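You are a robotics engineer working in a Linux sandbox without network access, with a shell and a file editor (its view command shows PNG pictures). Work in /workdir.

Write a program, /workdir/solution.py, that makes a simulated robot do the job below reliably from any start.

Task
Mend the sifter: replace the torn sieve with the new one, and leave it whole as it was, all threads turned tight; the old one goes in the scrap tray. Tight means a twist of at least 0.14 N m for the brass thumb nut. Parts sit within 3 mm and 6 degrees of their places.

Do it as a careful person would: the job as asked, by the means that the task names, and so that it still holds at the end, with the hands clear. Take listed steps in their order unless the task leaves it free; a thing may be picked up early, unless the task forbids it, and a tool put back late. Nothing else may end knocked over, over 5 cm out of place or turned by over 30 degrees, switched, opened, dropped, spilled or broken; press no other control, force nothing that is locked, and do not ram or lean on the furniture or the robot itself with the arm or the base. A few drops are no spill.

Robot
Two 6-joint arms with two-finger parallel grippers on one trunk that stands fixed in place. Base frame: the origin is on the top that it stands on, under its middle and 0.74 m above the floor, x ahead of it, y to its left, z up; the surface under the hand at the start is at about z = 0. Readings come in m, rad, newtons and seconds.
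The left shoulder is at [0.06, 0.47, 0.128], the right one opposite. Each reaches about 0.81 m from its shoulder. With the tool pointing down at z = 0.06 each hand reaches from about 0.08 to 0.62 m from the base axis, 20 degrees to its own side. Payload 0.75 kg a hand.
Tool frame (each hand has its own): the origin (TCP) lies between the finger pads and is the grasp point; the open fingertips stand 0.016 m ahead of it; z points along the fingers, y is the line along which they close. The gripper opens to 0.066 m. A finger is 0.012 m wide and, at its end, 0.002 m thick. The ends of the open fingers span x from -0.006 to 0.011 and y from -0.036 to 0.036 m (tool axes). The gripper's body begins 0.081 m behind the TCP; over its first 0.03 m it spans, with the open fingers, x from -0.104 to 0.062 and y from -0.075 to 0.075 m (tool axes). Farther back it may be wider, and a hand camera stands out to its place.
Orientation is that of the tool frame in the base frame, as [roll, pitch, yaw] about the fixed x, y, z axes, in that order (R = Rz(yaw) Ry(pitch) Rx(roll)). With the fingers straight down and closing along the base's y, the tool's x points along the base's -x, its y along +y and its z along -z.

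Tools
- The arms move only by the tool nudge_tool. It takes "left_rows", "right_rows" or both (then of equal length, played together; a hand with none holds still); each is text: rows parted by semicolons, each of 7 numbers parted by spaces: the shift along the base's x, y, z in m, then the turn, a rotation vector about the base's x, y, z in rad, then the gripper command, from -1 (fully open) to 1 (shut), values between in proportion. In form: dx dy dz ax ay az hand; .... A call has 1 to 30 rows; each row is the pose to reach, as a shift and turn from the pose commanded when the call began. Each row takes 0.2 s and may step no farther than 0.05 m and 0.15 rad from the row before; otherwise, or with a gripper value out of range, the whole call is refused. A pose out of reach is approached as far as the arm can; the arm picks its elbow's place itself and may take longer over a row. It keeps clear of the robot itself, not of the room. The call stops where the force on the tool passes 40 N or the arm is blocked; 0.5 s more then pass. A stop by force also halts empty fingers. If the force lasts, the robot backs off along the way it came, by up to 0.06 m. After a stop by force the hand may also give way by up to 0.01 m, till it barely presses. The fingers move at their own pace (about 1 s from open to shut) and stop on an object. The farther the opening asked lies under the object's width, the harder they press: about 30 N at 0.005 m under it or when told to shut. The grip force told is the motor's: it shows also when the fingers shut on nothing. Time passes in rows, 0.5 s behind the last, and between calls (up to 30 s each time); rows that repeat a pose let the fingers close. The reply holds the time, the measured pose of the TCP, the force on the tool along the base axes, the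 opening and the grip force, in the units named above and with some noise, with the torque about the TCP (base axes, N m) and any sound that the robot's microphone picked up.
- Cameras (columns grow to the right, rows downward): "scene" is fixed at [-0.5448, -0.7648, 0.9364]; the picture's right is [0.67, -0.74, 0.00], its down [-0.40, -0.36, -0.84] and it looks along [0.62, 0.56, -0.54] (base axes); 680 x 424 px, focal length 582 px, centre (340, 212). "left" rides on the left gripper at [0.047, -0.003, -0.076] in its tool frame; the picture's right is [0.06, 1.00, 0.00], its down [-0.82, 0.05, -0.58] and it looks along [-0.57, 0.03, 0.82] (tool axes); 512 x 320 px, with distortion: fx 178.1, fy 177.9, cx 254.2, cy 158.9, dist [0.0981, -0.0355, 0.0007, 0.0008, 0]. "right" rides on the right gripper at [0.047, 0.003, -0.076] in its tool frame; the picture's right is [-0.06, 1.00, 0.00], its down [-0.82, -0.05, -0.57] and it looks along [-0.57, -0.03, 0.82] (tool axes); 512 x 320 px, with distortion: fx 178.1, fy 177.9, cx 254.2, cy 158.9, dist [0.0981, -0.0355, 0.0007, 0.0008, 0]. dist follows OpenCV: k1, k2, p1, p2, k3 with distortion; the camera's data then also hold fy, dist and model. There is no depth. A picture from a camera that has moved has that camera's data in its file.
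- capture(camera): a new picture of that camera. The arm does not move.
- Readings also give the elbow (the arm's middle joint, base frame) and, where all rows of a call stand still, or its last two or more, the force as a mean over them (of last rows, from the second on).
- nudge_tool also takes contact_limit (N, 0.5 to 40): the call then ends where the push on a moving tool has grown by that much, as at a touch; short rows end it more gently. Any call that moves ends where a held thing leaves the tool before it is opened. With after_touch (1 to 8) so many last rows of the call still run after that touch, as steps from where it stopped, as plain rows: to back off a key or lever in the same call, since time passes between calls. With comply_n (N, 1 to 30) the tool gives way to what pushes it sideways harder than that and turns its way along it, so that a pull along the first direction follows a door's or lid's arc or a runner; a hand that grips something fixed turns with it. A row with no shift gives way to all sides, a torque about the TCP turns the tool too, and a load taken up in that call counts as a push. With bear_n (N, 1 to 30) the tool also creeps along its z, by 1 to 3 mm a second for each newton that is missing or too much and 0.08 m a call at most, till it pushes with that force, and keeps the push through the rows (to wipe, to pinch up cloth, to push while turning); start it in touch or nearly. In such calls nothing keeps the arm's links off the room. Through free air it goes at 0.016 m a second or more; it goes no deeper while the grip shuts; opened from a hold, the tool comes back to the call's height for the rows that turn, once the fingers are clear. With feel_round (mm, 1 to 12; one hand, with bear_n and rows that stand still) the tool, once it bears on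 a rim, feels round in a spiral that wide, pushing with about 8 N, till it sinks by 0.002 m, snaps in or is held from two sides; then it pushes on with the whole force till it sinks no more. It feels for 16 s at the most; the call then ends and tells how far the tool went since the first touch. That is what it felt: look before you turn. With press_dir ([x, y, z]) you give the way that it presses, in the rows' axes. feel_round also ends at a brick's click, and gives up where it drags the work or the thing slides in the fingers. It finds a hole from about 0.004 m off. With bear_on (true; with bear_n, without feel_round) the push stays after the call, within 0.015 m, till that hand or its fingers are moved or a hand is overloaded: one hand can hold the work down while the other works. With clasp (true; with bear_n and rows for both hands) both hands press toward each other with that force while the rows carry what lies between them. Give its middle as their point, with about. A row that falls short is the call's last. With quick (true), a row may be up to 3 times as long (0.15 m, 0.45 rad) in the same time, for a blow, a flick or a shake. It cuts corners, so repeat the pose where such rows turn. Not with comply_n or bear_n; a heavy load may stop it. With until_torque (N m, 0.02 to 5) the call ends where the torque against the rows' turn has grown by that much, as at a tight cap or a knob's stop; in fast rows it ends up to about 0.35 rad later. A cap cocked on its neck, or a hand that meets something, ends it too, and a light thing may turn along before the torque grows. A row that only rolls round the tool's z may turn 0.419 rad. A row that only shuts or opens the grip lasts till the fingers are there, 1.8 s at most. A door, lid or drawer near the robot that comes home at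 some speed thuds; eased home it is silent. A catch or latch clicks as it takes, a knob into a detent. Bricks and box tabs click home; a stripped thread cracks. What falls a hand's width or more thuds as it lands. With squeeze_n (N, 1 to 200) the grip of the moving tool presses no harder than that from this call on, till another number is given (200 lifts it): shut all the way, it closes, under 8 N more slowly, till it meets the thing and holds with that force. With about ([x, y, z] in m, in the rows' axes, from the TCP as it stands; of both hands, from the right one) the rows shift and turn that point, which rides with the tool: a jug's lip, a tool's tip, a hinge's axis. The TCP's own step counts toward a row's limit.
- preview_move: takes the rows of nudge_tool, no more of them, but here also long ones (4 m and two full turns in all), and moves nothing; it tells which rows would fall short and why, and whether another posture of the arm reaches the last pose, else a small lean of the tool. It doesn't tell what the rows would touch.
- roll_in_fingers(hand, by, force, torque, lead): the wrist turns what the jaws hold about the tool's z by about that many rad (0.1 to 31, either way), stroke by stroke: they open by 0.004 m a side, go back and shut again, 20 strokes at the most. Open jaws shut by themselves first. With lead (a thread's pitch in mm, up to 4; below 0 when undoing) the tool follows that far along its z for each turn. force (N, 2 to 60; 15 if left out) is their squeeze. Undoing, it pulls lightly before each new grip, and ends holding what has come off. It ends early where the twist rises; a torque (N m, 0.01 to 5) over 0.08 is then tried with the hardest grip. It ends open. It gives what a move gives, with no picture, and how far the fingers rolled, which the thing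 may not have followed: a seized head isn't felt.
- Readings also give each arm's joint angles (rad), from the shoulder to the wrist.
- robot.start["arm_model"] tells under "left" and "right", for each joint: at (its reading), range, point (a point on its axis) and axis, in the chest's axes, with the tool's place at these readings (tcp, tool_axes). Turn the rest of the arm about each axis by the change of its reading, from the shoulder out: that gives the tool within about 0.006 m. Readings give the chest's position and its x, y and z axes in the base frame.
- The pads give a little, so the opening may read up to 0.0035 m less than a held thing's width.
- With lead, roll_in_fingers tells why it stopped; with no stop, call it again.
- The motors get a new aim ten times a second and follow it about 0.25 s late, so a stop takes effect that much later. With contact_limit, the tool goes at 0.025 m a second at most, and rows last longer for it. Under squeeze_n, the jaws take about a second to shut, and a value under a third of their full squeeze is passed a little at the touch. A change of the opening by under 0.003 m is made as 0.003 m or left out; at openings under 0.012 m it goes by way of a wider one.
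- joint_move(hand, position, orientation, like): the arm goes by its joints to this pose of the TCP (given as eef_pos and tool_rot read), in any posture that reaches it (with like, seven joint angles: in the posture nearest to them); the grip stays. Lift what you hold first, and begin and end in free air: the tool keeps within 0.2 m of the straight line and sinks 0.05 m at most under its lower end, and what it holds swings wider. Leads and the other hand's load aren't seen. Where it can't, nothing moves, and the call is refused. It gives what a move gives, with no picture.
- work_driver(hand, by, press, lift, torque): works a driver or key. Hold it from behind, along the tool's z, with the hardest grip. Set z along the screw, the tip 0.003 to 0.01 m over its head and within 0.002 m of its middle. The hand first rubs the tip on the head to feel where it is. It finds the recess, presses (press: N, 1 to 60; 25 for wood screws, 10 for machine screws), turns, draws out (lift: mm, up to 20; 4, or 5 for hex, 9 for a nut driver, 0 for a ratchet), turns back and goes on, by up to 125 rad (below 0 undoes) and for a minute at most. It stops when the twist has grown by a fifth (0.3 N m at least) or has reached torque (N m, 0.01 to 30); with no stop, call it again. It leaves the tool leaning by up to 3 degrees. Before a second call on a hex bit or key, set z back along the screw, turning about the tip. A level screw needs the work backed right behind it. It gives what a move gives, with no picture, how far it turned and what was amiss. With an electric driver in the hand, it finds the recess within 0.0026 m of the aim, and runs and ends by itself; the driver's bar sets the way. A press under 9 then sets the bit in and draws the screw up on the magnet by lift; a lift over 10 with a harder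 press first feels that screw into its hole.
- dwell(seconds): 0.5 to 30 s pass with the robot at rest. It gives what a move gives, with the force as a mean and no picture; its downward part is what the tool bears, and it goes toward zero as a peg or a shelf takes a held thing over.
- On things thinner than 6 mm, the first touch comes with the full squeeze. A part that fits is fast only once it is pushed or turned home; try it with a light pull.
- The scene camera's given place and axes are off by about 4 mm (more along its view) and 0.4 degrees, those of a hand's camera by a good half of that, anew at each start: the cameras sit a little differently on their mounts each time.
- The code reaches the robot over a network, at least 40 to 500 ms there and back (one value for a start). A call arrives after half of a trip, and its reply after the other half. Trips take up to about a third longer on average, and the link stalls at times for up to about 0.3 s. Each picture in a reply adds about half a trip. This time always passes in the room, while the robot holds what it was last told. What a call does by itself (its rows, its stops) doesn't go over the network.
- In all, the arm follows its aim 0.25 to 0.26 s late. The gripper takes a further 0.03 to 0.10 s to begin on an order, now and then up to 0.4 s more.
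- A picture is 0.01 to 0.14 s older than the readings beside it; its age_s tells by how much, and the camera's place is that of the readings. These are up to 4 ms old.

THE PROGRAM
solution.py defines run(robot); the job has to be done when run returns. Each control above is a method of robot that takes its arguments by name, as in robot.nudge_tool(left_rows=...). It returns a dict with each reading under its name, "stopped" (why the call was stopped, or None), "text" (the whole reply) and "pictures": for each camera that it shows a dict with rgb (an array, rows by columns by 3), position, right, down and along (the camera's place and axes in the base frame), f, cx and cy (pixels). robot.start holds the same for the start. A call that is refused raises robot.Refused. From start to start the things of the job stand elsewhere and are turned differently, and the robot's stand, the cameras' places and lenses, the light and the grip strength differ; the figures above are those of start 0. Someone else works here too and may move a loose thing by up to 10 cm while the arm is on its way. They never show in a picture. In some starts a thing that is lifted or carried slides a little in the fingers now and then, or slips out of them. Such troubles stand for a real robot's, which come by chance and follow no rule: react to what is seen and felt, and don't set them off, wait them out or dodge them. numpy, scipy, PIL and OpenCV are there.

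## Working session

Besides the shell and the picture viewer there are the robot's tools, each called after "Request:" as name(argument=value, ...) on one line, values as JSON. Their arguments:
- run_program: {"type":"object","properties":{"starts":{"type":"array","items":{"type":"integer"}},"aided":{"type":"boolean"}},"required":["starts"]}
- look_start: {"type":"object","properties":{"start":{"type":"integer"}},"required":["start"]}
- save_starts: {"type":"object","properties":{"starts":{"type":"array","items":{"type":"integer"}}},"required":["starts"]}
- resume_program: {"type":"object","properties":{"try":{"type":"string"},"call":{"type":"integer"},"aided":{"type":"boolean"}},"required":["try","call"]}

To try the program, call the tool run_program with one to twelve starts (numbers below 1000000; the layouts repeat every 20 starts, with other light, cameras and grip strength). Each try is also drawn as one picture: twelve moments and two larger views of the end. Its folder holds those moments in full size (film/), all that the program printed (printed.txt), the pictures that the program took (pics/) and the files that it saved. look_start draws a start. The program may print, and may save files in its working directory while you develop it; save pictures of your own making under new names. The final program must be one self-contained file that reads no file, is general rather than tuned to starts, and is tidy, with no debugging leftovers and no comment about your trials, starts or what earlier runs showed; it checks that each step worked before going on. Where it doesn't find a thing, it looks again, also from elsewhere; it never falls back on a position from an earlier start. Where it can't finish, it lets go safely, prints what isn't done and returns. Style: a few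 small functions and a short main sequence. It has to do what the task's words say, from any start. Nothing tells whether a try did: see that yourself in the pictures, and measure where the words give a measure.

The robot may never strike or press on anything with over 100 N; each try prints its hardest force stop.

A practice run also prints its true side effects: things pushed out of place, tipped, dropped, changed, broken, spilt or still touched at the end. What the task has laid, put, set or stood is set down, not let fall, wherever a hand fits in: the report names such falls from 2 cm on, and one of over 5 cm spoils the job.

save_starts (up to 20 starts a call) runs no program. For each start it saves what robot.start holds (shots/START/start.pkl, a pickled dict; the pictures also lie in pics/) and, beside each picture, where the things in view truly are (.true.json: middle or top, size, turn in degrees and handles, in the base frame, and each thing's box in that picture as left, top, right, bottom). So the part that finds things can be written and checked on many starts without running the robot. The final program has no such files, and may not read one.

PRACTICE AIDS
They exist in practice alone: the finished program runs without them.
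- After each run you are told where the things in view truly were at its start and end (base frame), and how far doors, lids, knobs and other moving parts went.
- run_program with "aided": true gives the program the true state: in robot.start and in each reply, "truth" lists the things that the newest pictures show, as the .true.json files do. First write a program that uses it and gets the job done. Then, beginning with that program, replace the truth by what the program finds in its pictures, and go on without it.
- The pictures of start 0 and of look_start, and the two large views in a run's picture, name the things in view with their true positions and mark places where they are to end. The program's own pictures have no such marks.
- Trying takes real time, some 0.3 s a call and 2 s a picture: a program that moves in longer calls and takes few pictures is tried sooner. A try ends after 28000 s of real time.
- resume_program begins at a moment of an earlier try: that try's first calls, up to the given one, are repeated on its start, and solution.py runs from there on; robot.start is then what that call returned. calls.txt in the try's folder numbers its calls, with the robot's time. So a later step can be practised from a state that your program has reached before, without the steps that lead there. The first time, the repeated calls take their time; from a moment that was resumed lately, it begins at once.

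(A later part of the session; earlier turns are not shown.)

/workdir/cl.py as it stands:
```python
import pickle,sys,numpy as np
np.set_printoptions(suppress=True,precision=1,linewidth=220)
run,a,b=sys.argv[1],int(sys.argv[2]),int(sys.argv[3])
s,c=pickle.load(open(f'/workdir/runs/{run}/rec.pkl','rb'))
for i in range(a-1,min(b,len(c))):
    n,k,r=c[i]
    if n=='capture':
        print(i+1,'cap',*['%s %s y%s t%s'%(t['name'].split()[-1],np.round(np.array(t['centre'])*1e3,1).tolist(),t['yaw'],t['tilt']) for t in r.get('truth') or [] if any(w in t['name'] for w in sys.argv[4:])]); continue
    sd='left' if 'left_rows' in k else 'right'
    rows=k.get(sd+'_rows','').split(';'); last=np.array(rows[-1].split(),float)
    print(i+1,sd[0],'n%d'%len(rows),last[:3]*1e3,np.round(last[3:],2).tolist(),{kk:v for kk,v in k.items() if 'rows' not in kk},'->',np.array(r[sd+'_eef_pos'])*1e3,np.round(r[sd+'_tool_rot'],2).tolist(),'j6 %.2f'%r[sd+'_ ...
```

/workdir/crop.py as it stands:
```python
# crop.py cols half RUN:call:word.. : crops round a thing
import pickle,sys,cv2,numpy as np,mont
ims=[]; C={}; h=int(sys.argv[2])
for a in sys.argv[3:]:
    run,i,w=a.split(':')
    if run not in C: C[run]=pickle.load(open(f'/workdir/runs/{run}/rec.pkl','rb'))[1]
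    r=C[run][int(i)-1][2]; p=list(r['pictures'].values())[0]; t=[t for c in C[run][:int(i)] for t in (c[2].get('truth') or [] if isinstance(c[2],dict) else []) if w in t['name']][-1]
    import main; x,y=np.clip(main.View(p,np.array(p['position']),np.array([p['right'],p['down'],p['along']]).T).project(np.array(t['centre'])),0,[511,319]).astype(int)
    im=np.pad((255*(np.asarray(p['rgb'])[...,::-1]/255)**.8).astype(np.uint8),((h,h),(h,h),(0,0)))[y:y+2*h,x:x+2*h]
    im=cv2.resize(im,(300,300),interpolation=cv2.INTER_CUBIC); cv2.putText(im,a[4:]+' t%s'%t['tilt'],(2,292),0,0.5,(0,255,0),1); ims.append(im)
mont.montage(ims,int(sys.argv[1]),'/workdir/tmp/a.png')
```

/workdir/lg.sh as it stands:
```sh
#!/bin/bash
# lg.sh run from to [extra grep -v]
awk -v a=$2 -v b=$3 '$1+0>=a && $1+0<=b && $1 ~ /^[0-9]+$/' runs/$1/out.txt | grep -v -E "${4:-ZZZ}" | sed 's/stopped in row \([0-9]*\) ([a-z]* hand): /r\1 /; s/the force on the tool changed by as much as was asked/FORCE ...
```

Request:
run_program(starts=[2,4,5,6,7,11,13,16,17,18,19,20], aided=true)

```text
start 2: the program ran to its end; ended at 820 s after 487 calls; force stops 0; side effects: none; picture: runs/025_start2/film.png
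truly, at the start (base frame, m): new sieve middle [0.265, 0.253, 0.02], turned 15.0 degrees; yellow sweeper middle [0.315, 0.042, 0.104], turned -90.0 degrees; brass thumb nut middle [0.315, 0.04, 0.132], turned -90.0 degrees; torn sieve middle [0.315, 0.04, 0.084], turned -90.0 degrees; scrap tray top [0.32, -0.18, 0.004], turned -90.0 degrees; sifter stand middle [0.315, 0.04, 0.068], turned -90.0 degrees; scrap tray middle [0.32, -0.18, 0.015], turned -90.0 degrees; filling nozzle middle [0.261, 0.404, 0.025], turned -65.0 degrees; black push cap middle [0.375, 0.415, 0.011], turned -90.0 degrees; pump barrel middle [0.255, 0.5, 0.043], turned -90.0 degrees; white piston middle [0.375, 0.5, 0.059], turned -90.0 degrees; leaflet middle [0.608, -0.05, 0.133], turned -90.0 degrees
truly, at the end (base frame, m): new sieve middle [0.315, 0.04, 0.084], turned 16.0 degrees; yellow sweeper middle [0.315, 0.041, 0.104], turned -91.0 degrees; brass thumb nut middle [0.315, 0.04, 0.132], turned -36.0 degrees; torn sieve middle [0.328, -0.182, 0.024], turned -98.0 degrees; filling nozzle middle [0.261, 0.404, 0.025], turned -65.0 degrees; scrap tray middle [0.32, -0.18, 0.015], turned -90.0 degrees; pump barrel middle [0.255, 0.5, 0.043], turned -90.0 degrees; black push cap middle [0.375, 0.415, 0.011], turned -90.0 degrees; white piston middle [0.375, 0.5, 0.059], turned -90.0 degrees; sifter stand middle [0.315, 0.04, 0.068], turned -90.0 degrees

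start 4: the program ran to its end; ended at 1015 s after 602 calls; force stops 0; side effects: none; picture: runs/025_start4/film.png
truly, at the start (base frame, m): new sieve middle [0.208, 0.228, 0.02], turned 10.0 degrees; yellow sweeper middle [0.315, 0.042, 0.104], turned -90.0 degrees; brass thumb nut middle [0.315, 0.04, 0.132], turned -90.0 degrees; torn sieve middle [0.315, 0.04, 0.084], turned -90.0 degrees; scrap tray top [0.32, -0.18, 0.004], turned -90.0 degrees; sifter stand middle [0.315, 0.04, 0.068], turned -90.0 degrees; scrap tray middle [0.32, -0.18, 0.015], turned -90.0 degrees; leaflet middle [0.568, 0.024, 0.133], turned -85.0 degrees; filling nozzle middle [0.261, 0.404, 0.025], turned -65.0 degrees; black push cap middle [0.375, 0.415, 0.011], turned -90.0 degrees
truly, at the end (base frame, m): new sieve middle [0.312, 0.04, 0.084], turned 13.0 degrees; yellow sweeper middle [0.313, 0.041, 0.104], turned -93.0 degrees; brass thumb nut middle [0.312, 0.039, 0.132], turned 152.0 degrees; torn sieve middle [0.321, -0.178, 0.024], turned -90.0 degrees; scrap tray top [0.32, -0.18, 0.004], turned -90.0 degrees; filling nozzle middle [0.261, 0.404, 0.025], turned -65.0 degrees; pump barrel middle [0.255, 0.5, 0.043], turned -90.0 degrees; scrap tray middle [0.32, -0.18, 0.015], turned -90.0 degrees; black push cap middle [0.375, 0.415, 0.011], turned -90.0 degrees; white piston middle [0.375, 0.5, 0.059], turned -90.0 degrees; sifter stand middle [0.312, 0.039, 0.068], turned -92.0 degrees

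start 5: the program ran to its end; ended at 812 s after 521 calls; force stops 0; side effects: none; picture: runs/025_start5/film.png
truly, at the start (base frame, m): new sieve middle [0.289, 0.226, 0.02], turned 2.0 degrees; yellow sweeper middle [0.315, -0.008, 0.104], turned -90.0 degrees; brass thumb nut middle [0.315, -0.01, 0.132], turned -90.0 degrees; torn sieve middle [0.315, -0.01, 0.084], turned -90.0 degrees; scrap tray top [0.32, -0.23, 0.004], turned -90.0 degrees; sifter stand middle [0.315, -0.01, 0.068], turned -90.0 degrees; scrap tray middle [0.32, -0.23, 0.015], turned -90.0 degrees; filling nozzle middle [0.261, 0.354, 0.025], turned -65.0 degrees; black push cap middle [0.375, 0.365, 0.011], turned -90.0 degrees; leaflet middle [0.613, 0.047, 0.133], turned -87.0 degrees; pump barrel middle [0.255, 0.45, 0.043], turned -90.0 degrees; white piston middle [0.375, 0.45, 0.059], turned -90.0 degrees
truly, at the end (base frame, m): new sieve middle [0.315, -0.01, 0.084], turned 18.0 degrees; yellow sweeper middle [0.315, -0.008, 0.104], turned -90.0 degrees; brass thumb nut middle [0.315, -0.01, 0.132], turned 97.0 degrees; torn sieve middle [0.323, -0.227, 0.024], turned -96.0 degrees; scrap tray top [0.32, -0.23, 0.004], turned -90.0 degrees; filling nozzle middle [0.261, 0.354, 0.025], turned -65.0 degrees; pump barrel middle [0.255, 0.45, 0.043], turned -90.0 degrees; scrap tray middle [0.32, -0.23, 0.015], turned -90.0 degrees; black push cap middle [0.375, 0.365, 0.011], turned -90.0 degrees; sifter stand middle [0.315, -0.01, 0.068], turned -90.0 degrees

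start 6: the program ran to its end; ended at 1146 s after 716 calls; force stops 0; side effects: none; picture: runs/025_start6/film.png
truly, at the start (base frame, m): new sieve middle [0.238, 0.199, 0.02], turned 140.0 degrees; yellow sweeper middle [0.265, -0.008, 0.104], turned -90.0 degrees; brass thumb nut middle [0.265, -0.01, 0.132], turned -90.0 degrees; torn sieve middle [0.265, -0.01, 0.084], turned -90.0 degrees; scrap tray top [0.27, -0.23, 0.004], turned -90.0 degrees; sifter stand middle [0.265, -0.01, 0.068], turned -90.0 degrees; scrap tray middle [0.27, -0.23, 0.015], turned -90.0 degrees; leaflet middle [0.547, -0.085, 0.133], turned -81.0 degrees; filling nozzle middle [0.211, 0.354, 0.025], turned -65.0 degrees; black push cap middle [0.325, 0.365, 0.011], turned -90.0 degrees
truly, at the end (base frame, m): new sieve middle [0.265, -0.009, 0.084], turned 142.0 degrees; yellow sweeper middle [0.265, -0.009, 0.104], turned -89.0 degrees; brass thumb nut middle [0.265, -0.01, 0.132], turned 72.0 degrees; torn sieve middle [0.271, -0.23, 0.024], turned -89.0 degrees; scrap tray top [0.27, -0.23, 0.004], turned -90.0 degrees; pump barrel middle [0.205, 0.45, 0.043], turned -90.0 degrees; scrap tray middle [0.27, -0.23, 0.015], turned -90.0 degrees; white piston middle [0.325, 0.45, 0.059], turned -90.0 degrees; sifter stand middle [0.265, -0.01, 0.068], turned -90.0 degrees; filler base middle [0.295, 0.64, 0.035], turned -90.0 degrees; valve holder middle [0.18, 0.64, 0.009], turned -90.0 degrees

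start 7: the program ran to its end; ended at 710 s after 483 calls; force stops 0; side effects: none; picture: runs/025_start7/film.png
truly, at the start (base frame, m): new sieve middle [0.29, 0.154, 0.02], turned 47.0 degrees; yellow sweeper middle [0.315, -0.058, 0.104], turned -90.0 degrees; brass thumb nut middle [0.315, -0.06, 0.132], turned -90.0 degrees; torn sieve middle [0.315, -0.06, 0.084], turned -90.0 degrees; scrap tray top [0.32, -0.28, 0.004], turned -90.0 degrees; pump barrel middle [0.255, 0.4, 0.043], turned -90.0 degrees; white piston middle [0.375, 0.4, 0.059], turned -90.0 degrees; scrap tray middle [0.32, -0.28, 0.015], turned -90.0 degrees; sifter stand middle [0.315, -0.06, 0.068], turned -90.0 degrees; filler base middle [0.345, 0.59, 0.035], turned -90.0 degrees; filling nozzle middle [0.261, 0.304, 0.025], turned -65.0 degrees; valve holder middle [0.23, 0.59, 0.009], turned -90.0 degrees; black push cap middle [0.375, 0.315, 0.011], turned -90.0 degrees; leaflet middle [0.604, 0.59, 0.133], turned -90.0 degrees; leaflet middle [0.557, 0.008, 0.133], turned -85.0 degrees; cream hopper middle [0.365, 0.8, 0.06], turned -90.0 degrees
truly, at the end (base frame, m): new sieve middle [0.315, -0.06, 0.084], turned 66.0 degrees; yellow sweeper middle [0.315, -0.058, 0.104], turned -90.0 degrees; brass thumb nut middle [0.315, -0.06, 0.132], turned 54.0 degrees; torn sieve middle [0.32, -0.275, 0.024], turned -88.0 degrees; scrap tray top [0.32, -0.28, 0.004], turned -90.0 degrees; filling nozzle middle [0.261, 0.304, 0.025], turned -65.0 degrees; pump barrel middle [0.255, 0.4, 0.043], turned -90.0 degrees; scrap tray middle [0.32, -0.28, 0.015], turned -90.0 degrees; black push cap middle [0.375, 0.315, 0.011], turned -90.0 degrees; sifter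 stand middle [0.315, -0.06, 0.068], turned -90.0 degrees; filler base middle [0.345, 0.59, 0.035], turned -90.0 degrees

start 11: the program ran to its end; ended at 1104 s after 574 calls; force stops 0; side effects: none; picture: runs/025_start11/film.png
truly, at the start (base frame, m): new sieve middle [0.375, 0.188, 0.02], turned -8.0 degrees; yellow sweeper middle [0.315, -0.008, 0.104], turned -90.0 degrees; brass thumb nut middle [0.315, -0.01, 0.132], turned -90.0 degrees; torn sieve middle [0.315, -0.01, 0.084], turned -90.0 degrees; scrap tray top [0.32, -0.23, 0.004], turned -90.0 degrees; sifter stand middle [0.315, -0.01, 0.068], turned -90.0 degrees; scrap tray middle [0.32, -0.23, 0.015], turned -90.0 degrees; filling nozzle middle [0.261, 0.354, 0.025], turned -65.0 degrees; black push cap middle [0.375, 0.365, 0.011], turned -90.0 degrees; leaflet middle [0.606, -0.018, 0.133], turned -91.0 degrees; pump barrel middle [0.255, 0.45, 0.043], turned -90.0 degrees; white piston middle [0.375, 0.45, 0.059], turned -90.0 degrees
truly, at the end (base frame, m): new sieve middle [0.315, -0.01, 0.084], turned -20.0 degrees; yellow sweeper middle [0.315, -0.009, 0.104], turned -90.0 degrees; brass thumb nut middle [0.315, -0.01, 0.132], turned 69.0 degrees; torn sieve middle [0.324, -0.23, 0.024], turned -90.0 degrees; scrap tray top [0.32, -0.23, 0.004], turned -90.0 degrees; filling nozzle middle [0.261, 0.354, 0.025], turned -65.0 degrees; pump barrel middle [0.255, 0.45, 0.043], turned -90.0 degrees; scrap tray middle [0.32, -0.23, 0.015], turned -90.0 degrees; black push cap middle [0.375, 0.365, 0.011], turned -90.0 degrees; white piston middle [0.375, 0.45, 0.059], turned -90.0 degrees; sifter stand middle [0.315, -0.01, 0.068], turned -90.0 degrees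; valve holder middle [0.23, 0.64, 0.009], turned -90.0 degrees

start 13: the program ran to its end; ended at 721 s after 438 calls; force stops 0; side effects: none; picture: runs/025_start13/film.png
truly, at the start (base frame, m): new sieve middle [0.305, 0.153, 0.02], turned -80.0 degrees; yellow sweeper middle [0.315, -0.058, 0.104], turned -90.0 degrees; brass thumb nut middle [0.315, -0.06, 0.132], turned -90.0 degrees; torn sieve middle [0.315, -0.06, 0.084], turned -90.0 degrees; scrap tray top [0.32, -0.28, 0.004], turned -90.0 degrees; white piston middle [0.375, 0.4, 0.059], turned -90.0 degrees; sifter stand middle [0.315, -0.06, 0.068], turned -90.0 degrees; filler base middle [0.345, 0.59, 0.035], turned -90.0 degrees; pump barrel middle [0.255, 0.4, 0.043], turned -90.0 degrees; scrap tray middle [0.32, -0.28, 0.015], turned -90.0 degrees; leaflet middle [0.604, 0.59, 0.133], turned -90.0 degrees; black push cap middle [0.375, 0.315, 0.011], turned -90.0 degrees; filling nozzle middle [0.261, 0.304, 0.025], turned -65.0 degrees; leaflet middle [0.553, -0.077, 0.133], turned -92.0 degrees; cream hopper middle [0.365, 0.8, 0.06], turned -90.0 degrees
truly, at the end (base frame, m): new sieve middle [0.315, -0.06, 0.084], turned -81.0 degrees; yellow sweeper middle [0.315, -0.059, 0.104], turned -91.0 degrees; brass thumb nut middle [0.315, -0.06, 0.132], turned 9.0 degrees; torn sieve middle [0.316, -0.28, 0.024], turned -90.0 degrees; scrap tray top [0.32, -0.28, 0.004], turned -90.0 degrees; filling nozzle middle [0.261, 0.304, 0.025], turned -65.0 degrees; pump barrel middle [0.255, 0.4, 0.043], turned -90.0 degrees; scrap tray middle [0.32, -0.28, 0.015], turned -90.0 degrees; white piston middle [0.375, 0.4, 0.059], turned -90.0 degrees; black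 push cap middle [0.375, 0.315, 0.011], turned -90.0 degrees; sifter stand middle [0.315, -0.06, 0.068], turned -90.0 degrees; filler base middle [0.345, 0.59, 0.035], turned -90.0 degrees

start 16: the program ran to its end; ended at 1037 s after 644 calls; force stops 0; side effects: none; picture: runs/025_start16/film.png
truly, at the start (base frame, m): new sieve middle [0.334, 0.214, 0.02], turned 14.0 degrees; yellow sweeper middle [0.315, -0.008, 0.104], turned -90.0 degrees; brass thumb nut middle [0.315, -0.01, 0.132], turned -90.0 degrees; torn sieve middle [0.315, -0.01, 0.084], turned -90.0 degrees; scrap tray top [0.32, -0.23, 0.004], turned -90.0 degrees; sifter stand middle [0.315, -0.01, 0.068], turned -90.0 degrees; scrap tray middle [0.32, -0.23, 0.015], turned -90.0 degrees; filling nozzle middle [0.261, 0.354, 0.025], turned -65.0 degrees; leaflet middle [0.594, -0.03, 0.133], turned -96.0 degrees; black push cap middle [0.375, 0.365, 0.011], turned -90.0 degrees; pump barrel middle [0.255, 0.45, 0.043], turned -90.0 degrees
truly, at the end (base frame, m): new sieve middle [0.312, -0.018, 0.084], turned 21.0 degrees; yellow sweeper middle [0.311, -0.016, 0.104], turned -91.0 degrees; brass thumb nut middle [0.311, -0.018, 0.132], turned -77.0 degrees; torn sieve middle [0.32, -0.229, 0.024], turned -93.0 degrees; scrap tray top [0.32, -0.23, 0.004], turned -90.0 degrees; filling nozzle middle [0.261, 0.354, 0.025], turned -65.0 degrees; pump barrel middle [0.255, 0.45, 0.043], turned -90.0 degrees; scrap tray middle [0.32, -0.23, 0.015], turned -90.0 degrees; black push cap middle [0.375, 0.365, 0.011], turned -90.0 degrees; white piston middle [0.375, 0.45, 0.059], turned -90.0 degrees; sifter stand middle [0.311, -0.018, 0.068], turned -92.0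 degrees

start 17: the program ran to its end; ended at 2738 s after 1491 calls; force stops 0; side effects: none; picture: runs/025_start17/film.png
truly, at the start (base frame, m): new sieve middle [0.261, 0.25, 0.02], turned -60.0 degrees; yellow sweeper middle [0.265, 0.042, 0.104], turned -90.0 degrees; brass thumb nut middle [0.265, 0.04, 0.132], turned -90.0 degrees; torn sieve middle [0.265, 0.04, 0.084], turned -90.0 degrees; scrap tray top [0.27, -0.18, 0.004], turned -90.0 degrees; sifter stand middle [0.265, 0.04, 0.068], turned -90.0 degrees; leaflet middle [0.524, 0.145, 0.133], turned -84.0 degrees; scrap tray middle [0.27, -0.18, 0.015], turned -90.0 degrees; filling nozzle middle [0.211, 0.404, 0.025], turned -65.0 degrees; black push cap middle [0.325, 0.415, 0.011], turned -90.0 degrees; white piston middle [0.325, 0.5, 0.059], turned -90.0 degrees; pump barrel middle [0.205, 0.5, 0.043], turned -90.0 degrees
truly, at the end (base frame, m): new sieve middle [0.265, 0.04, 0.084], turned -62.0 degrees; yellow sweeper middle [0.265, 0.041, 0.104], turned -91.0 degrees; brass thumb nut middle [0.265, 0.04, 0.132], turned 91.0 degrees; torn sieve middle [0.274, -0.173, 0.024], turned -92.0 degrees; scrap tray top [0.27, -0.18, 0.004], turned -90.0 degrees; filling nozzle middle [0.211, 0.404, 0.025], turned -65.0 degrees; scrap tray middle [0.27, -0.18, 0.015], turned -90.0 degrees; pump barrel middle [0.205, 0.5, 0.043], turned -90.0 degrees; black push cap middle [0.325, 0.415, 0.011], turned -90.0 degrees; white piston middle [0.325, 0.5, 0.059], turned -90.0 degrees; sifter stand middle [0.265, 0.04, 0.068], turned -90.0 degrees; leaflet middle [0.524, 0.145, 0.133], turned -84.0 degrees

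start 18: the program ran to its end; ended at 1002 s after 526 calls; force stops 0; side effects: none; picture: runs/025_start18/film.png
truly, at the start (base frame, m): new sieve middle [0.336, 0.184, 0.02], turned -160.0 degrees; yellow sweeper middle [0.315, -0.008, 0.104], turned -90.0 degrees; brass thumb nut middle [0.315, -0.01, 0.132], turned -90.0 degrees; torn sieve middle [0.315, -0.01, 0.084], turned -90.0 degrees; scrap tray top [0.32, -0.23, 0.004], turned -90.0 degrees; scrap tray middle [0.32, -0.23, 0.015], turned -90.0 degrees; sifter stand middle [0.315, -0.01, 0.068], turned -90.0 degrees; filling nozzle middle [0.261, 0.354, 0.025], turned -65.0 degrees; leaflet middle [0.564, 0.04, 0.133], turned -88.0 degrees; black push cap middle [0.375, 0.365, 0.011], turned -90.0 degrees; pump barrel middle [0.255, 0.45, 0.043], turned -90.0 degrees; white piston middle [0.375, 0.45, 0.059], turned -90.0 degrees
truly, at the end (base frame, m): new sieve middle [0.315, -0.01, 0.084], turned -153.0 degrees; yellow sweeper middle [0.314, -0.008, 0.104], turned -90.0 degrees; brass thumb nut middle [0.315, -0.01, 0.132], turned 19.0 degrees; torn sieve middle [0.322, -0.226, 0.024], turned -90.0 degrees; scrap tray top [0.32, -0.23, 0.004], turned -90.0 degrees; filling nozzle middle [0.261, 0.354, 0.025], turned -65.0 degrees; pump barrel middle [0.255, 0.45, 0.043], turned -90.0 degrees; scrap tray middle [0.32, -0.23, 0.015], turned -90.0 degrees; black push cap middle [0.375, 0.365, 0.011], turned -90.0 degrees; white piston middle [0.375, 0.45, 0.059], turned -90.0 degrees; sifter stand middle [0.315, -0.01, 0.068], turned -90.0 degrees

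start 19: the program ran to its end; ended at 617 s after 445 calls; force stops 0; side effects: none; picture: runs/025_start19/film.png
truly, at the start (base frame, m): new sieve middle [0.316, 0.192, 0.02], turned -12.0 degrees; yellow sweeper middle [0.265, -0.008, 0.104], turned -90.0 degrees; brass thumb nut middle [0.265, -0.01, 0.132], turned -90.0 degrees; torn sieve middle [0.265, -0.01, 0.084], turned -90.0 degrees; scrap tray top [0.27, -0.23, 0.004], turned -90.0 degrees; sifter stand middle [0.265, -0.01, 0.068], turned -90.0 degrees; scrap tray middle [0.27, -0.23, 0.015], turned -90.0 degrees; leaflet middle [0.546, -0.107, 0.133], turned -82.0 degrees; filling nozzle middle [0.211, 0.354, 0.025], turned -65.0 degrees; black push cap middle [0.325, 0.365, 0.011], turned -90.0 degrees; pump barrel middle [0.205, 0.45, 0.043], turned -90.0 degrees; white piston middle [0.325, 0.45, 0.059], turned -90.0 degrees
truly, at the end (base frame, m): new sieve middle [0.265, -0.01, 0.084], turned -12.0 degrees; yellow sweeper middle [0.265, -0.008, 0.104], turned -90.0 degrees; brass thumb nut middle [0.265, -0.01, 0.132], turned 24.0 degrees; torn sieve middle [0.27, -0.224, 0.024], turned -98.0 degrees; scrap tray top [0.27, -0.23, 0.004], turned -90.0 degrees; filling nozzle middle [0.211, 0.354, 0.025], turned -65.0 degrees; pump barrel middle [0.205, 0.45, 0.043], turned -90.0 degrees; scrap tray middle [0.27, -0.23, 0.015], turned -90.0 degrees; black push cap middle [0.325, 0.365, 0.011], turned -90.0 degrees; white piston middle [0.325, 0.45, 0.059], turned -90.0 degrees; sifter stand middle [0.265, -0.01, 0.068], turned -90.0 degrees; leaflet middle [0.546, -0.107, 0.133], turned -82.0 degrees

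start 20: the program ran to its end; ended at 880 s after 575 calls; force stops 0; side effects: none; picture: runs/025_start20/film.png
truly, at the start (base frame, m): new sieve middle [0.241, 0.305, 0.02], turned 139.0 degrees; yellow sweeper middle [0.315, 0.092, 0.104], turned -90.0 degrees; brass thumb nut middle [0.315, 0.09, 0.132], turned -90.0 degrees; torn sieve middle [0.315, 0.09, 0.084], turned -90.0 degrees; scrap tray top [0.32, -0.13, 0.004], turned -90.0 degrees; filling nozzle middle [0.261, 0.454, 0.025], turned -65.0 degrees; sifter stand middle [0.315, 0.09, 0.068], turned -90.0 degrees; black push cap middle [0.375, 0.465, 0.011], turned -90.0 degrees; pump barrel middle [0.255, 0.55, 0.043], turned -90.0 degrees; white piston middle [0.375, 0.55, 0.059], turned -90.0 degrees; leaflet middle [0.533, 0.085, 0.133], turned -90.0 degrees; gift box left inner wall middle [0.195, -0.761, 0.001], turned to 0.0 degrees (shut 90.0, open 0.0)
truly, at the end (base frame, m): new sieve middle [0.315, 0.09, 0.084], turned 138.0 degrees; yellow sweeper middle [0.315, 0.092, 0.104], turned -93.0 degrees; brass thumb nut middle [0.315, 0.09, 0.132], turned -24.0 degrees; torn sieve middle [0.323, -0.134, 0.024], turned -91.0 degrees; scrap tray top [0.32, -0.13, 0.004], turned -90.0 degrees; filling nozzle middle [0.261, 0.454, 0.025], turned -65.0 degrees; scrap tray middle [0.32, -0.13, 0.015], turned -90.0 degrees; pump barrel middle [0.255, 0.55, 0.043], turned -90.0 degrees; sifter stand middle [0.315, 0.09, 0.068], turned -90.0 degrees; black push cap middle [0.375, 0.465, 0.011], turned -90.0 degrees; white piston middle [0.375, 0.55, 0.059], turned -90.0 degrees
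truly, parts that move: gift box left inner wall turns from 90 (shut) to 0 (open) degrees: 0 at the start, 0 to 0 on the way, 0 at the end
```

```bash
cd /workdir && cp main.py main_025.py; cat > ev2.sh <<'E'
#!/bin/bash
# ev2.sh RUN WORD: compact events with the truth of one thing
./lg.sh $1 0 9999 | awk '/DROP|SLIPPED|fallen|chose|near q|SOUND|Traceback|Error|collar|leaning/{print; if(/SLIPPED/||/chose/||/collar/)w=1; next} / T /{if(w&&NF>4){print; w=0}}' | sed -E "s/ T .*($2 \[[^]]*\] [^ ]* [0-9]*).*/ T \1/; s/thumb nut/nut/; s/ x \[[^]]*\]//" | awk '{k=$3$4$5$6$7$8$9; if($3=="T"&&k==p)next; if($3=="T")p=k; print}' | cut -c1-110
E
chmod +x ev2.sh; ./ev2.sh 025_start17 nut; echo; ./ev2.sh 025_start16 nut
```

```text
117 183 SLIPPED nut [263. 35.3 198.8]
121 188 T nut [291, -1, 81] 44.0 90
173 257 SOUND heard: thud
173 257 SLIPPED sweeper [89. 136.3 247.5]
211 328 fallen sweeper q 0.05 [316.97 -82.46 -17.78] axis [-0.26 -0.89 -0.38]
219 346 fallen sweeper q -0.35 [2359.05 -4252.54 -15476.87] axis [-0.44 0.89 0.05]
227 361 fallen sweeper q 0.54 [-36.95 69.03 5.78] axis [-0.27 -0.04 -0.96]
235 377 fallen sweeper q 0.74 [-37.61 77.1 12.72] axis [-0.28 0.01 -0.96]
239 377 chose 4.35 clear -1.2 [-35.14 79.83 32.79] z [0.09 -0.43 -0.9 ] 0.04
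245 400 near q 0.68 [-1.66 2.94 -2.97] axis [-0.28 0.01 -0.96] shift [0. 0. 0.]
250 406 SLIPPED sweeper [-36.6 83. 29.8]
319 546 fallen sweeper q 0.54 [-37.32 70.47 3.52] axis [-0.27 -0.01 -0.96]
327 562 fallen sweeper q 0.77 [-38. 77.09 10.12] axis [-0.29 0.03 -0.96]
329 562 chose 4.33 clear -1.2 [-35.2 79.66 30.19] z [0.05 -0.44 -0.9 ] 0.04
335 584 near q 0.72 [0.97 2.37 -1.67] axis [-0.29 0.03 -0.96] shift [0. 0. 0.]
340 591 SLIPPED sweeper [-34.8 81.1 28.9]
409 730 fallen sweeper q 0.53 [-35.16 70.21 5.28] axis [-0.25 -0.05 -0.97]
417 745 fallen sweeper q 0.75 [-37.76 78.17 10.24] axis [-0.29 0.05 -0.96]
419 745 chose 4.31 clear -1.4 [-34.81 80.4 30.15] z [0.03 -0.43 -0.9 ] 0.04
425 766 near q 0.70 [0.93 2.24 -1.58] axis [-0.29 0.05 -0.96] shift [0. 0. 0.]
430 773 SLIPPED sweeper [-33. 81.6 29.4]
489 893 fallen sweeper q 0.53 [-34.64 73.69 6.26] axis [-0.27 0.11 -0.96]
497 908 fallen sweeper q 0.76 [-35.88 79.58 11.23] axis [-0.28 0.15 -0.95]
500 908 chose 4.25 clear -2.2 [-33.05 80.24 29.91] z [0.03 -0.35 -0.94] 0.04
506 930 near q 0.66 [-1.1 2.28 -1.84] axis [-0.28 0.15 -0.95] shift [0. 0. 0.]
515 944 chose 5.09 clear 11.1 [92.78 164.47 48.11] z [-0.05 -0.75 -0.66] 0.05
580 1087 fallen sweeper q 0.79 [84.84 135.39 12.12] axis [-0.4 -0.58 -0.71]
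588 1104 fallen sweeper q 0.80 [85.19 133.36 10.96] axis [-0.41 -0.55 -0.73]
591 1104 chose 2.65 clear -5.1 [80.86 133.62 23.84] z [0.7 0.4 -0.6] 0.04
597 1133 near q 0.38 [-3.46 5.08 0.18] axis [-0.41 -0.55 -0.73] shift [0. 0. 0.]
601 1140 SLIPPED sweeper [78. 139.1 24.6]
672 1305 fallen sweeper q 0.76 [102.69 144.01 9.44] axis [-0.12 -0.74 -0.66]
680 1322 fallen sweeper q 0.81 [104.75 142.68 10.06] axis [-0.12 -0.71 -0.69]
683 1322 chose 2.59 clear -4.8 [102.6 138.85 21.74] z [0.21 0.47 -0.86] 0.04
689 1343 near q 0.87 [-3.95 2.42 -0.29] axis [-0.12 -0.71 -0.69] shift [0. 0. 0.]
699 1354 SLIPPED sweeper [98.1 141.5 60.6]
771 1531 fallen sweeper q 0.73 [100.48 152.55 13.88] axis [-0.11 -0.88 -0.47]
779 1547 fallen sweeper q 0.83 [102.79 148.78 13.03] axis [-0.1 -0.87 -0.48]
780 1547 chose 1.68 clear -5.7 [103.2 144.08 21.93] z [-0.02 0.66 -0.75] 0.04
786 1568 near q 0.78 [-4.19 2.81 1.11] axis [-0.1 -0.87 -0.48] shift [0. 0. 0.]
790 1574 SLIPPED sweeper [99.2 145.5 33.2]
861 1737 fallen sweeper q 0.76 [105.8 159.45 8.85] axis [-0.05 -0.76 -0.65]
869 1754 fallen sweeper q 0.80 [108.36 158.46 11.73] axis [-0.04 -0.73 -0.68]
871 1754 chose 2.35 clear -4.8 [106.57 153.43 22.15] z [0.17 0.61 -0.77] 0.04
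877 1775 near q 0.79 [-4.5 1.15 -0.4 ] axis [-0.04 -0.73 -0.68] shift [0. 0. 0.]
887 1790 chose 1.46 clear 29.3 [74.5 139.95 74.95] z [0.91 0. -0.41] 0.05
909 1829 fallen nut q 0.56 [286.94 2.73 83.99] axis [-0.76 0.65 -0.06]
917 1842 fallen nut q 0.85 [287.01 3.57 83.68] axis [-0.74 0.67 -0.05]
918 1842 chose 1.28 clear 5.7 [290.38 3.27 95.69] z [0.2 -0.39 -0.9 ] 0.04
924 1858 near q 0.00 [1.48 0.2 0.64] axis [-0.74 0.67 -0.05] shift [2.54 0.82 -0.61]
924 1858 SLIPPED nut [284.7 19. 127. ]
977 1932 fallen nut q 0.57 [287.11 2.29 82.21] axis [-0.77 0.63 -0.06]
985 1944 fallen nut q 0.86 [287.12 3.86 82.52] axis [-0.73 0.68 -0.05]
986 1944 chose 1.29 clear 5.0 [290.88 3.97 94.42] z [0.16 -0.43 -0.89] 0.04
992 1960 near q 0.13 [1.77 0.09 0.84] axis [-0.73 0.68 -0.05] shift [2.3 1.2 -1.31]
1000 1974 chose 1.96 clear 3.6 [71.23 248.01 19.98] z [-0.44 -0.41 -0.8 ] 0.05
1010 1994 T nut [63, 246, 7] 52.0 0
1016 2005 collar 0.000
1018 2006 collar 0.000
1020 2008 collar 0.000
1134 2182 chose 0.00 clear 2.7 [90.37 139.08 61.21] z [0. 0. -1.] 0.042
1139 2189 SLIPPED sweeper [90.4 141.6 120.5]
1148 2204 chose 0.00 clear 2.7 [92.24 130.78 61.36] z [0. 0. -1.] 0.042
1195 2260 collar 0.000
1197 2261 collar 0.003
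1199 2263 collar 0.008
1200 2263 chose 0.00 clear 3.7 [62.29 242.93 22.33] z [0. -0. -1.] 0.042
1205 2269 T nut [68, 247, 7] 55.0 0
1208 2274 SOUND heard: thud
1208 2274 DROP nut 0.275
1209 2276 SLIPPED nut [185. 121.3 192.1]
1220 2293 collar 0.115
1225 2293 chose 4.15 clear 3.4 [21.36 254.35 21.85] z [0.78 0. -0.63] 0.04
1231 2306 near q 0.79 [-1.27 6.41 -2.76] axis [0. 0. -1.] shift [0. 0. 0.]
1238 2317 chose 5.11 clear 7.3 [81.76 244.7 23.63] z [-0.61 0. -0.8 ] 0.05
1248 2336 T nut [68, 250, 13] 86.0 90
1312 2459 fallen nut q 0.43 [67.77 251.31 11.72] axis [1. 0.02 0.03]
1320 2470 fallen nut q 0.64 [57.14 248.9 14.19] axis [-0.99 -0.06 -0.1 ]
1321 2470 chose 1.21 clear 4.7 [52.59 249.08 22.48] z [0.58 -0.01 -0.81] 0.04
1327 2489 near q 0.79 [-0.04 5.37 -0.34] axis [-0.99 -0.06 -0.1 ] shift [0. 0. 0.]
1334 2501 chose 0.61 clear 1.1 [70.44 245.94 19.69] z [-0.81 -0.08 -0.58] 0.05
1344 2519 T nut [57, 251, 7] 160.0 0
1350 2530 collar 0.000
1352 2532 collar 0.006
1354 2533 collar 0.000
1355 2533 chose 0.00 clear 3.6 [55.82 247.22 22.25] z [0. -0. -1.] 0.042
1360 2539 T nut [60, 250, 7] 156.0 0
1361 2541 SLIPPED nut [56.3 253.1 84.8]
1365 2546 T nut [59, 257, 7] 152.0 0
1371 2557 collar 0.000
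1373 2558 collar 0.003
1375 2560 collar 0.000
1376 2560 chose 0.00 clear 4.2 [57.88 253.82 22.78] z [0. 0. -1.] 0.042
1381 2566 T nut [61, 257, 7] 153.0 0

111 209 DROP nut 0.157
112 211 SLIPPED nut [170. -147. 197.3]
116 216 T nut [272, -50, 81] -55.0 90
150 268 fallen nut q 0.00 [301.77 -4.17 92.41] axis [-0.08 -0.89 0.44]
187 323 fallen nut q 0.44 [272.93 -55.65 78.34] axis [-0.68 -0.72 -0.14]
195 336 fallen nut q 0.44 [283.25 -47.47 81.87] axis [0.83 0.52 0.21]
205 336 chose 1.17 clear -0.9 [282.89 -46.52 91.95] z [-0.09 -0.16 -0.98] 0.04
211 357 near q 0.80 [0.31 -1.11 0.08] axis [0.83 0.52 0.21] shift [0.09 0.25 -0.92]
221 371 SLIPPED nut [276.5 -54.4 124.5]
226 379 T nut [270, -56, 81] -61.0 90
277 458 fallen nut q 0.55 [269.71 -60.76 80.01] axis [-0.9 -0.43 -0. ]
285 471 fallen nut q 0.45 [280.6 -53.13 80.89] axis [0.86 0.47 0.18]
296 471 chose 1.21 clear -1.1 [280.53 -51.87 90.94] z [-0.12 -0.19 -0.98] 0.04
302 490 near q 0.87 [0.89 -1.41 0.25] axis [0.86 0.47 0.18] shift [0.38 0.01 -0.44]
316 511 chose 1.53 clear 7.0 [46.55 -245.81 23.96] z [0.68 0.01 -0.73] 0.05
326 531 T nut [47, -251, 7] -22.0 0
332 543 collar 0.003
334 544 collar 0.000
336 546 collar 0.000
451 737 chose 0.00 clear 3.6 [91.66 -138.78 58.4 ] z [0. 0.15 -0.99] 0.042
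498 803 collar 0.003
500 805 collar 0.000
502 806 collar 0.000
503 806 chose 0.00 clear 7.3 [53.92 -252.3 22.74] z [0. 0.05 -1. ] 0.042
511 816 T nut [48, -250, 7] -25.0 0
572 910 SLIPPED nut [314.9 -20.2 158.2]
578 920 T nut [311, -18, 135] -174.0 0
```

```bash
cd /workdir && for s in 2 4 5 6 7 11 13 18 19 20; do echo "$s: $(grep -h -E 'DROP|SLIPPED|collar' runs/025_start$s/out.txt | awk '{printf "%s ", ($3=="collar")?$4:$1":"$3" "$4}')"; done; cat mv.py | head -20; python3 mv.py 025_start16 025_start4 | cut -c1-160 | head -20
```

```text
2: 329:DROP thumb 330:SLIPPED thumb 0.020 0.000 0.000 
4: 124:DROP thumb 125:SLIPPED thumb 0.362 136:DROP forced 0.246 0.000 0.000 0.000 0.000 0.001 0.000 
5: 342:DROP thumb 343:SLIPPED thumb 0.000 0.000 0.001 357:DROP forced 0.000 0.000 0.000 
6: 169:SLIPPED sweeper 380:SLIPPED sweeper 540:DROP thumb 541:SLIPPED thumb 0.000 0.000 0.001 555:DROP forced 580:SLIPPED thumb 0.000 0.003 0.000 
7: 138:DROP thumb 139:SLIPPED thumb 0.014 0.000 0.000 0.001 0.001 0.000 
11: 133:DROP thumb 134:SLIPPED thumb 0.000 0.000 0.000 148:DROP forced 0.000 0.000 0.000 0.000 0.000 0.000 
13: 128:DROP thumb 129:SLIPPED thumb 0.006 0.000 0.000 0.029 0.000 0.000 
18: 375:DROP thumb 376:SLIPPED thumb 0.000 0.000 0.000 
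19: 120:DROP thumb 121:SLIPPED thumb 0.000 0.001 0.001 0.000 0.000 0.000 
20: 121:DROP thumb 122:SLIPPED thumb 0.002 0.000 0.000 137:DROP forced 0.000 0.000 0.000 0.000 0.000 0.000 
# lists jumps of things that are not held (aided runs)
import pickle,sys,numpy as np
for run in sys.argv[1:]:
    s,c=pickle.load(open(f'/workdir/runs/{run}/rec.pkl','rb'))
    last={}; hand={'left':None,'right':None}
    for i,(n,k,r) in enumerate(c):
        for sd in hand:
            if sd+'_eef_pos' in r: hand[sd]=(np.array(r[sd+'_eef_pos']),r[sd+'_width'])
        if n!='capture': continue
        for t in r.get('truth') or []:
            if 'centre' not in t: continue
            p=np.array(t['centre']); nm=t['name']
            held=any(h is not None and np.linalg.norm(h[0]-p)<.05 and h[1]<.032 for h in hand.values())
            if nm in last:
                q,j,qh,y,tl=last[nm]
                if not held and (np.linalg.norm(p-q)>.0045 and not (qh and np.linalg.norm((p-q)[:2])<.01) or t['tilt']>8 and tl<=8):
                    d=min(np.linalg.norm(h[0]-q) for h in hand.values() if h)
                    print(run,nm,'calls',j+1,i+1,(q*1e3).round(),'->',(p*1e3).round(),'yaw',y,t['yaw'],'tilt',t['tilt'],'was held' if qh else 'hand %.0f mm'%(d*1e3))
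            last[nm]=(p,i,held,t['yaw'],t['tilt'])
025_start16 brass thumb nut calls 110 116 [316.  -8. 180.] -> [272. -50.  81.] yaw 24.0 -55.0 tilt 90 was held
025_start16 brass thumb nut calls 211 226 [272. -50.  81.] -> [270. -56.  81.] yaw -55.0 -61.0 tilt 90 hand 156 mm
025_start16 torn sieve calls 211 226 [315. -10.  84.] -> [312. -16.  84.] yaw -90.0 -92.0 tilt 0 hand 150 mm
025_start16 sifter stand calls 211 226 [315. -10.  68.] -> [312. -16.  68.] yaw -90.0 -92.0 tilt 0 hand 166 mm
025_start16 brass thumb nut calls 302 326 [270. -56.  81.] -> [  47. -251.    7.] yaw -61.0 -22.0 tilt 0 hand 321 mm
025_start4 brass thumb nut calls 123 129 [316.  39. 184.] -> [235. 189.  11.] yaw 40.0 124.0 tilt 180 was held
025_start4 brass thumb nut calls 141 157 [235. 189.  11.] -> [ 65. 252.   7.] yaw 124.0 88.0 tilt 180 hand 287 mm
025_start4 brass thumb nut calls 172 189 [ 65. 252.   7.] -> [ 65. 241.  13.] yaw 88.0 134.0 tilt 90 hand 221 mm
025_start4 brass thumb nut calls 268 291 [ 65. 241.  13.] -> [ 60. 237.   7.] yaw 134.0 174.0 tilt 0 hand 39 mm
```

```bash
cd /workdir && for r in "245 251" "597 602" "689 700" "786 791"; do python3 cl.py 025_start17 $r sweeper | cut -c1-190; echo; done; python3 crop.py 4 110 025_start17:235:sweeper 025_start17:245:sweeper 025_start17:588:sweeper 025_start17:597:sweeper 025_start17:680:sweeper 025_start17:689:sweeper 025_start17:786:sweeper 025_start17:877:sweeper
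```

```text
245 cap sweeper [-32.0, 77.0, 23.0] y-9.0 t166
246 l n2 [0. 0. 0.] [0.0, 0.0, 0.0, -0.21] {} -> [-38.5  96.1  64.3] [-2.87, 0.38, 2.36] j6 1.44 w39.8 [-0.3, 2.6, 0.2] 
247 l n2 [ -1.6   4.  -11.1] [0.01, -0.01, -0.01, -0.21] {} -> [-39.1  95.6  56.4] [-2.87, 0.39, 2.36] j6 1.48 w39.8 [-0.8, -0.5, 1.1] 
248 l n7 [  3.  -17.4 -23.3] [-0.01, 0.01, 0.01, -0.21] {'contact_limit': 10} -> [-36.4  80.6  32. ] [-2.86, 0.39, 2.36] j6 1.52 w39.8 [-0.8, 0.8, 1.5] 
249 l n2 [ 0.1  2.5 -1.3] [0.01, 0.01, 0.02, -0.21] {} -> [-36.1  83.6  29.9] [-2.87, 0.37, 2.38] j6 1.52 w39.8 [0.1, 0.6, 1.3] 
250 l n2 [0. 0. 0.] [0.0, 0.0, 0.0, 1.0] {'squeeze_n': 20} -> [-36.6  83.   29.8] [-2.86, 0.37, 2.38] j6 1.51 w33.0 [-0.5, 1.5, 1.6] 
251 l n2 [0. 0. 0.] [0.0, 0.0, 0.0, -0.52] {} -> [-36.1  83.6  29.6] [-2.87, 0.37, 2.38] j6 1.51 w50.1 [1.3, 1.3, 1.2] 

597 cap sweeper [98.0, 144.0, 24.0] y137.0 t136
598 l n2 [0. 0. 0.] [0.0, 0.0, 0.0, -0.21] {} -> [ 55.4 121.3  44. ] [-2.81, 0.85, -2.19] j6 2.86 w39.2 [-0.7, 0.6, 0.7] 
599 l n2 [0.6 3.9 4.2] [-0.02, 0.01, -0.0, -0.21] {} -> [ 57.  125.8  41.3] [-2.81, 0.86, -2.19] j6 2.87 w39.2 [-2.0, -4.3, -1.1] 
600 l n7 [ 21.1  12.3 -16.9] [-0.01, -0.0, -0.0, -0.21] {'contact_limit': 10} -> [ 77.2 139.4  24.7] [-2.8, 0.85, -2.19] j6 2.89 w39.5 [-0.4, -3.6, -1.9] 
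601 l n2 [0. 0. 0.] [0.0, 0.0, 0.0, 1.0] {'squeeze_n': 20} -> [ 78.  139.1  24.6] [-2.79, 0.84, -2.18] j6 2.90 w0.0 [-1.1, -3.4, -2.1] 
602 l n2 [0. 0. 0.] [0.0, 0.0, 0.0, -0.52] {} -> [ 78.4 139.4  24.5] [-2.8, 0.84, -2.18] j6 2.90 w49.8 [-0.7, -4.1, -0.7] 

689 cap sweeper [112.0, 158.0, 24.0] y160.0 t136
690 l n2 [0. 0. 0.] [0.0, 0.0, 0.0, -0.21] {} -> [ 95.4 122.7  50.5] [3.06, -0.52, 1.36] j6 -0.18 w39.5 [0.0, -1.0, 0.4] 
691 l n2 [-5.9  2.7  3. ] [-0.03, 0.01, 0.0, -0.21] {} -> [ 94.3 125.7  48.8] [3.05, -0.51, 1.37] j6 -0.17 w39.5 [0.3, -4.2, -0.7] 
692 l n2 [-1.9  1.3 -1.7] [0.0, 0.0, -0.0, -0.21] {} -> [ 94.  126.6  48.2] [3.06, -0.51, 1.37] j6 -0.17 w39.5 [1.5, -5.6, 0.0] 
693 l n2 [-1.5  2.8 -7.2] [0.03, -0.0, -0.01, -0.21] {} -> [ 94.  126.8  48. ] [3.05, -0.5, 1.37] j6 -0.16 w39.5 [2.1, -5.3, 0.5] 
694 l n2 [-1.6 -3.4  0.9] [-0.0, 0.0, -0.01, -0.21] {} -> [ 93.7 127.6  48.4] [3.06, -0.51, 1.37] j6 -0.16 w39.5 [1.8, 1.1, -1.7] 
695 l n8 [  7.7  16.9 -28.9] [0.01, -0.0, -0.01, -0.21] {'contact_limit': 10} -> [ 93.7 127.7  48.7] [3.06, -0.51, 1.37] j6 -0.16 w39.5 [1.7, 0.7, -1.6] 
696 l n2 [3.8 4.9 3.4] [0.03, -0.02, -0.01, -0.21] {} -> [ 95.3 131.3  52.8] [3.05, -0.54, 1.37] j6 -0.16 w39.5 [1.9, -0.2, -1.2] 
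697 l n2 [2.6 4.9 3.4] [0.03, -0.01, -0.0, -0.21] {} -> [ 96.9 135.7  56.3] [3.04, -0.57, 1.37] j6 -0.16 w39.5 [0.5, -0.8, -0.5] 
698 l n2 [1.4 4.5 3. ] [0.03, -0.01, 0.0, -0.21] {} -> [ 98.3 140.3  59.4] [3.04, -0.6, 1.37] j6 -0.17 w39.5 [1.2, 0.2, 0.3] 
699 l n2 [0. 0. 0.] [0.0, 0.0, 0.0, 1.0] {'squeeze_n': 20} -> [ 98.1 141.5  60.6] [3.04, -0.6, 1.37] j6 -0.17 w0.0 [0.2, 2.5, 0.6] 
700 l n2 [0. 0. 0.] [0.0, 0.0, 0.0, -0.52] {} -> [ 98.  141.1  60.5] [3.04, -0.6, 1.37] j6 -0.17 w49.6 [1.5, 1.1, -1.2] 

786 cap sweeper [109.0, 167.0, 22.0] y157.0 t121
787 l n2 [0. 0. 0.] [0.0, 0.0, 0.0, -0.21] {} -> [103.4 121.5  48.7] [-2.99, -0.7, 1.4] j6 -0.22 w39.2 [1.0, -5.0, -0.3] 
788 l n2 [-6.7  5.3 -3.2] [-0.0, -0.0, 0.01, -0.21] {} -> [ 99.7 127.1  45.2] [-2.99, -0.7, 1.41] j6 -0.21 w39.2 [0.3, -5.1, -0.8] 
789 l n7 [  0.3  19.9 -22.1] [-0.0, -0.01, -0.01, -0.21] {'contact_limit': 10} -> [ 99.2 144.7  33.6] [-3.02, -0.68, 1.42] j6 -0.19 w39.2 [-1.0, 0.4, 1.6] stopped in row 7 (left hand): the f
790 l n4 [  0.5   4.3 -16.8] [0.03, 0.03, 0.01, -0.21] {'contact_limit': 14} -> [ 99.2 145.5  33.2] [-3.02, -0.69, 1.42] j6 -0.19 w38.9 [-0.5, -1.7, 3.6] stopped in row 3 (left hand): the fo
791 l n2 [0. 0. 0.] [0.0, 0.0, 0.0, -0.52] {} -> [ 99.1 145.5  33.2] [-3.02, -0.69, 1.42] j6 -0.19 w50.1 [0.4, 1.1, -0.4] 
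```

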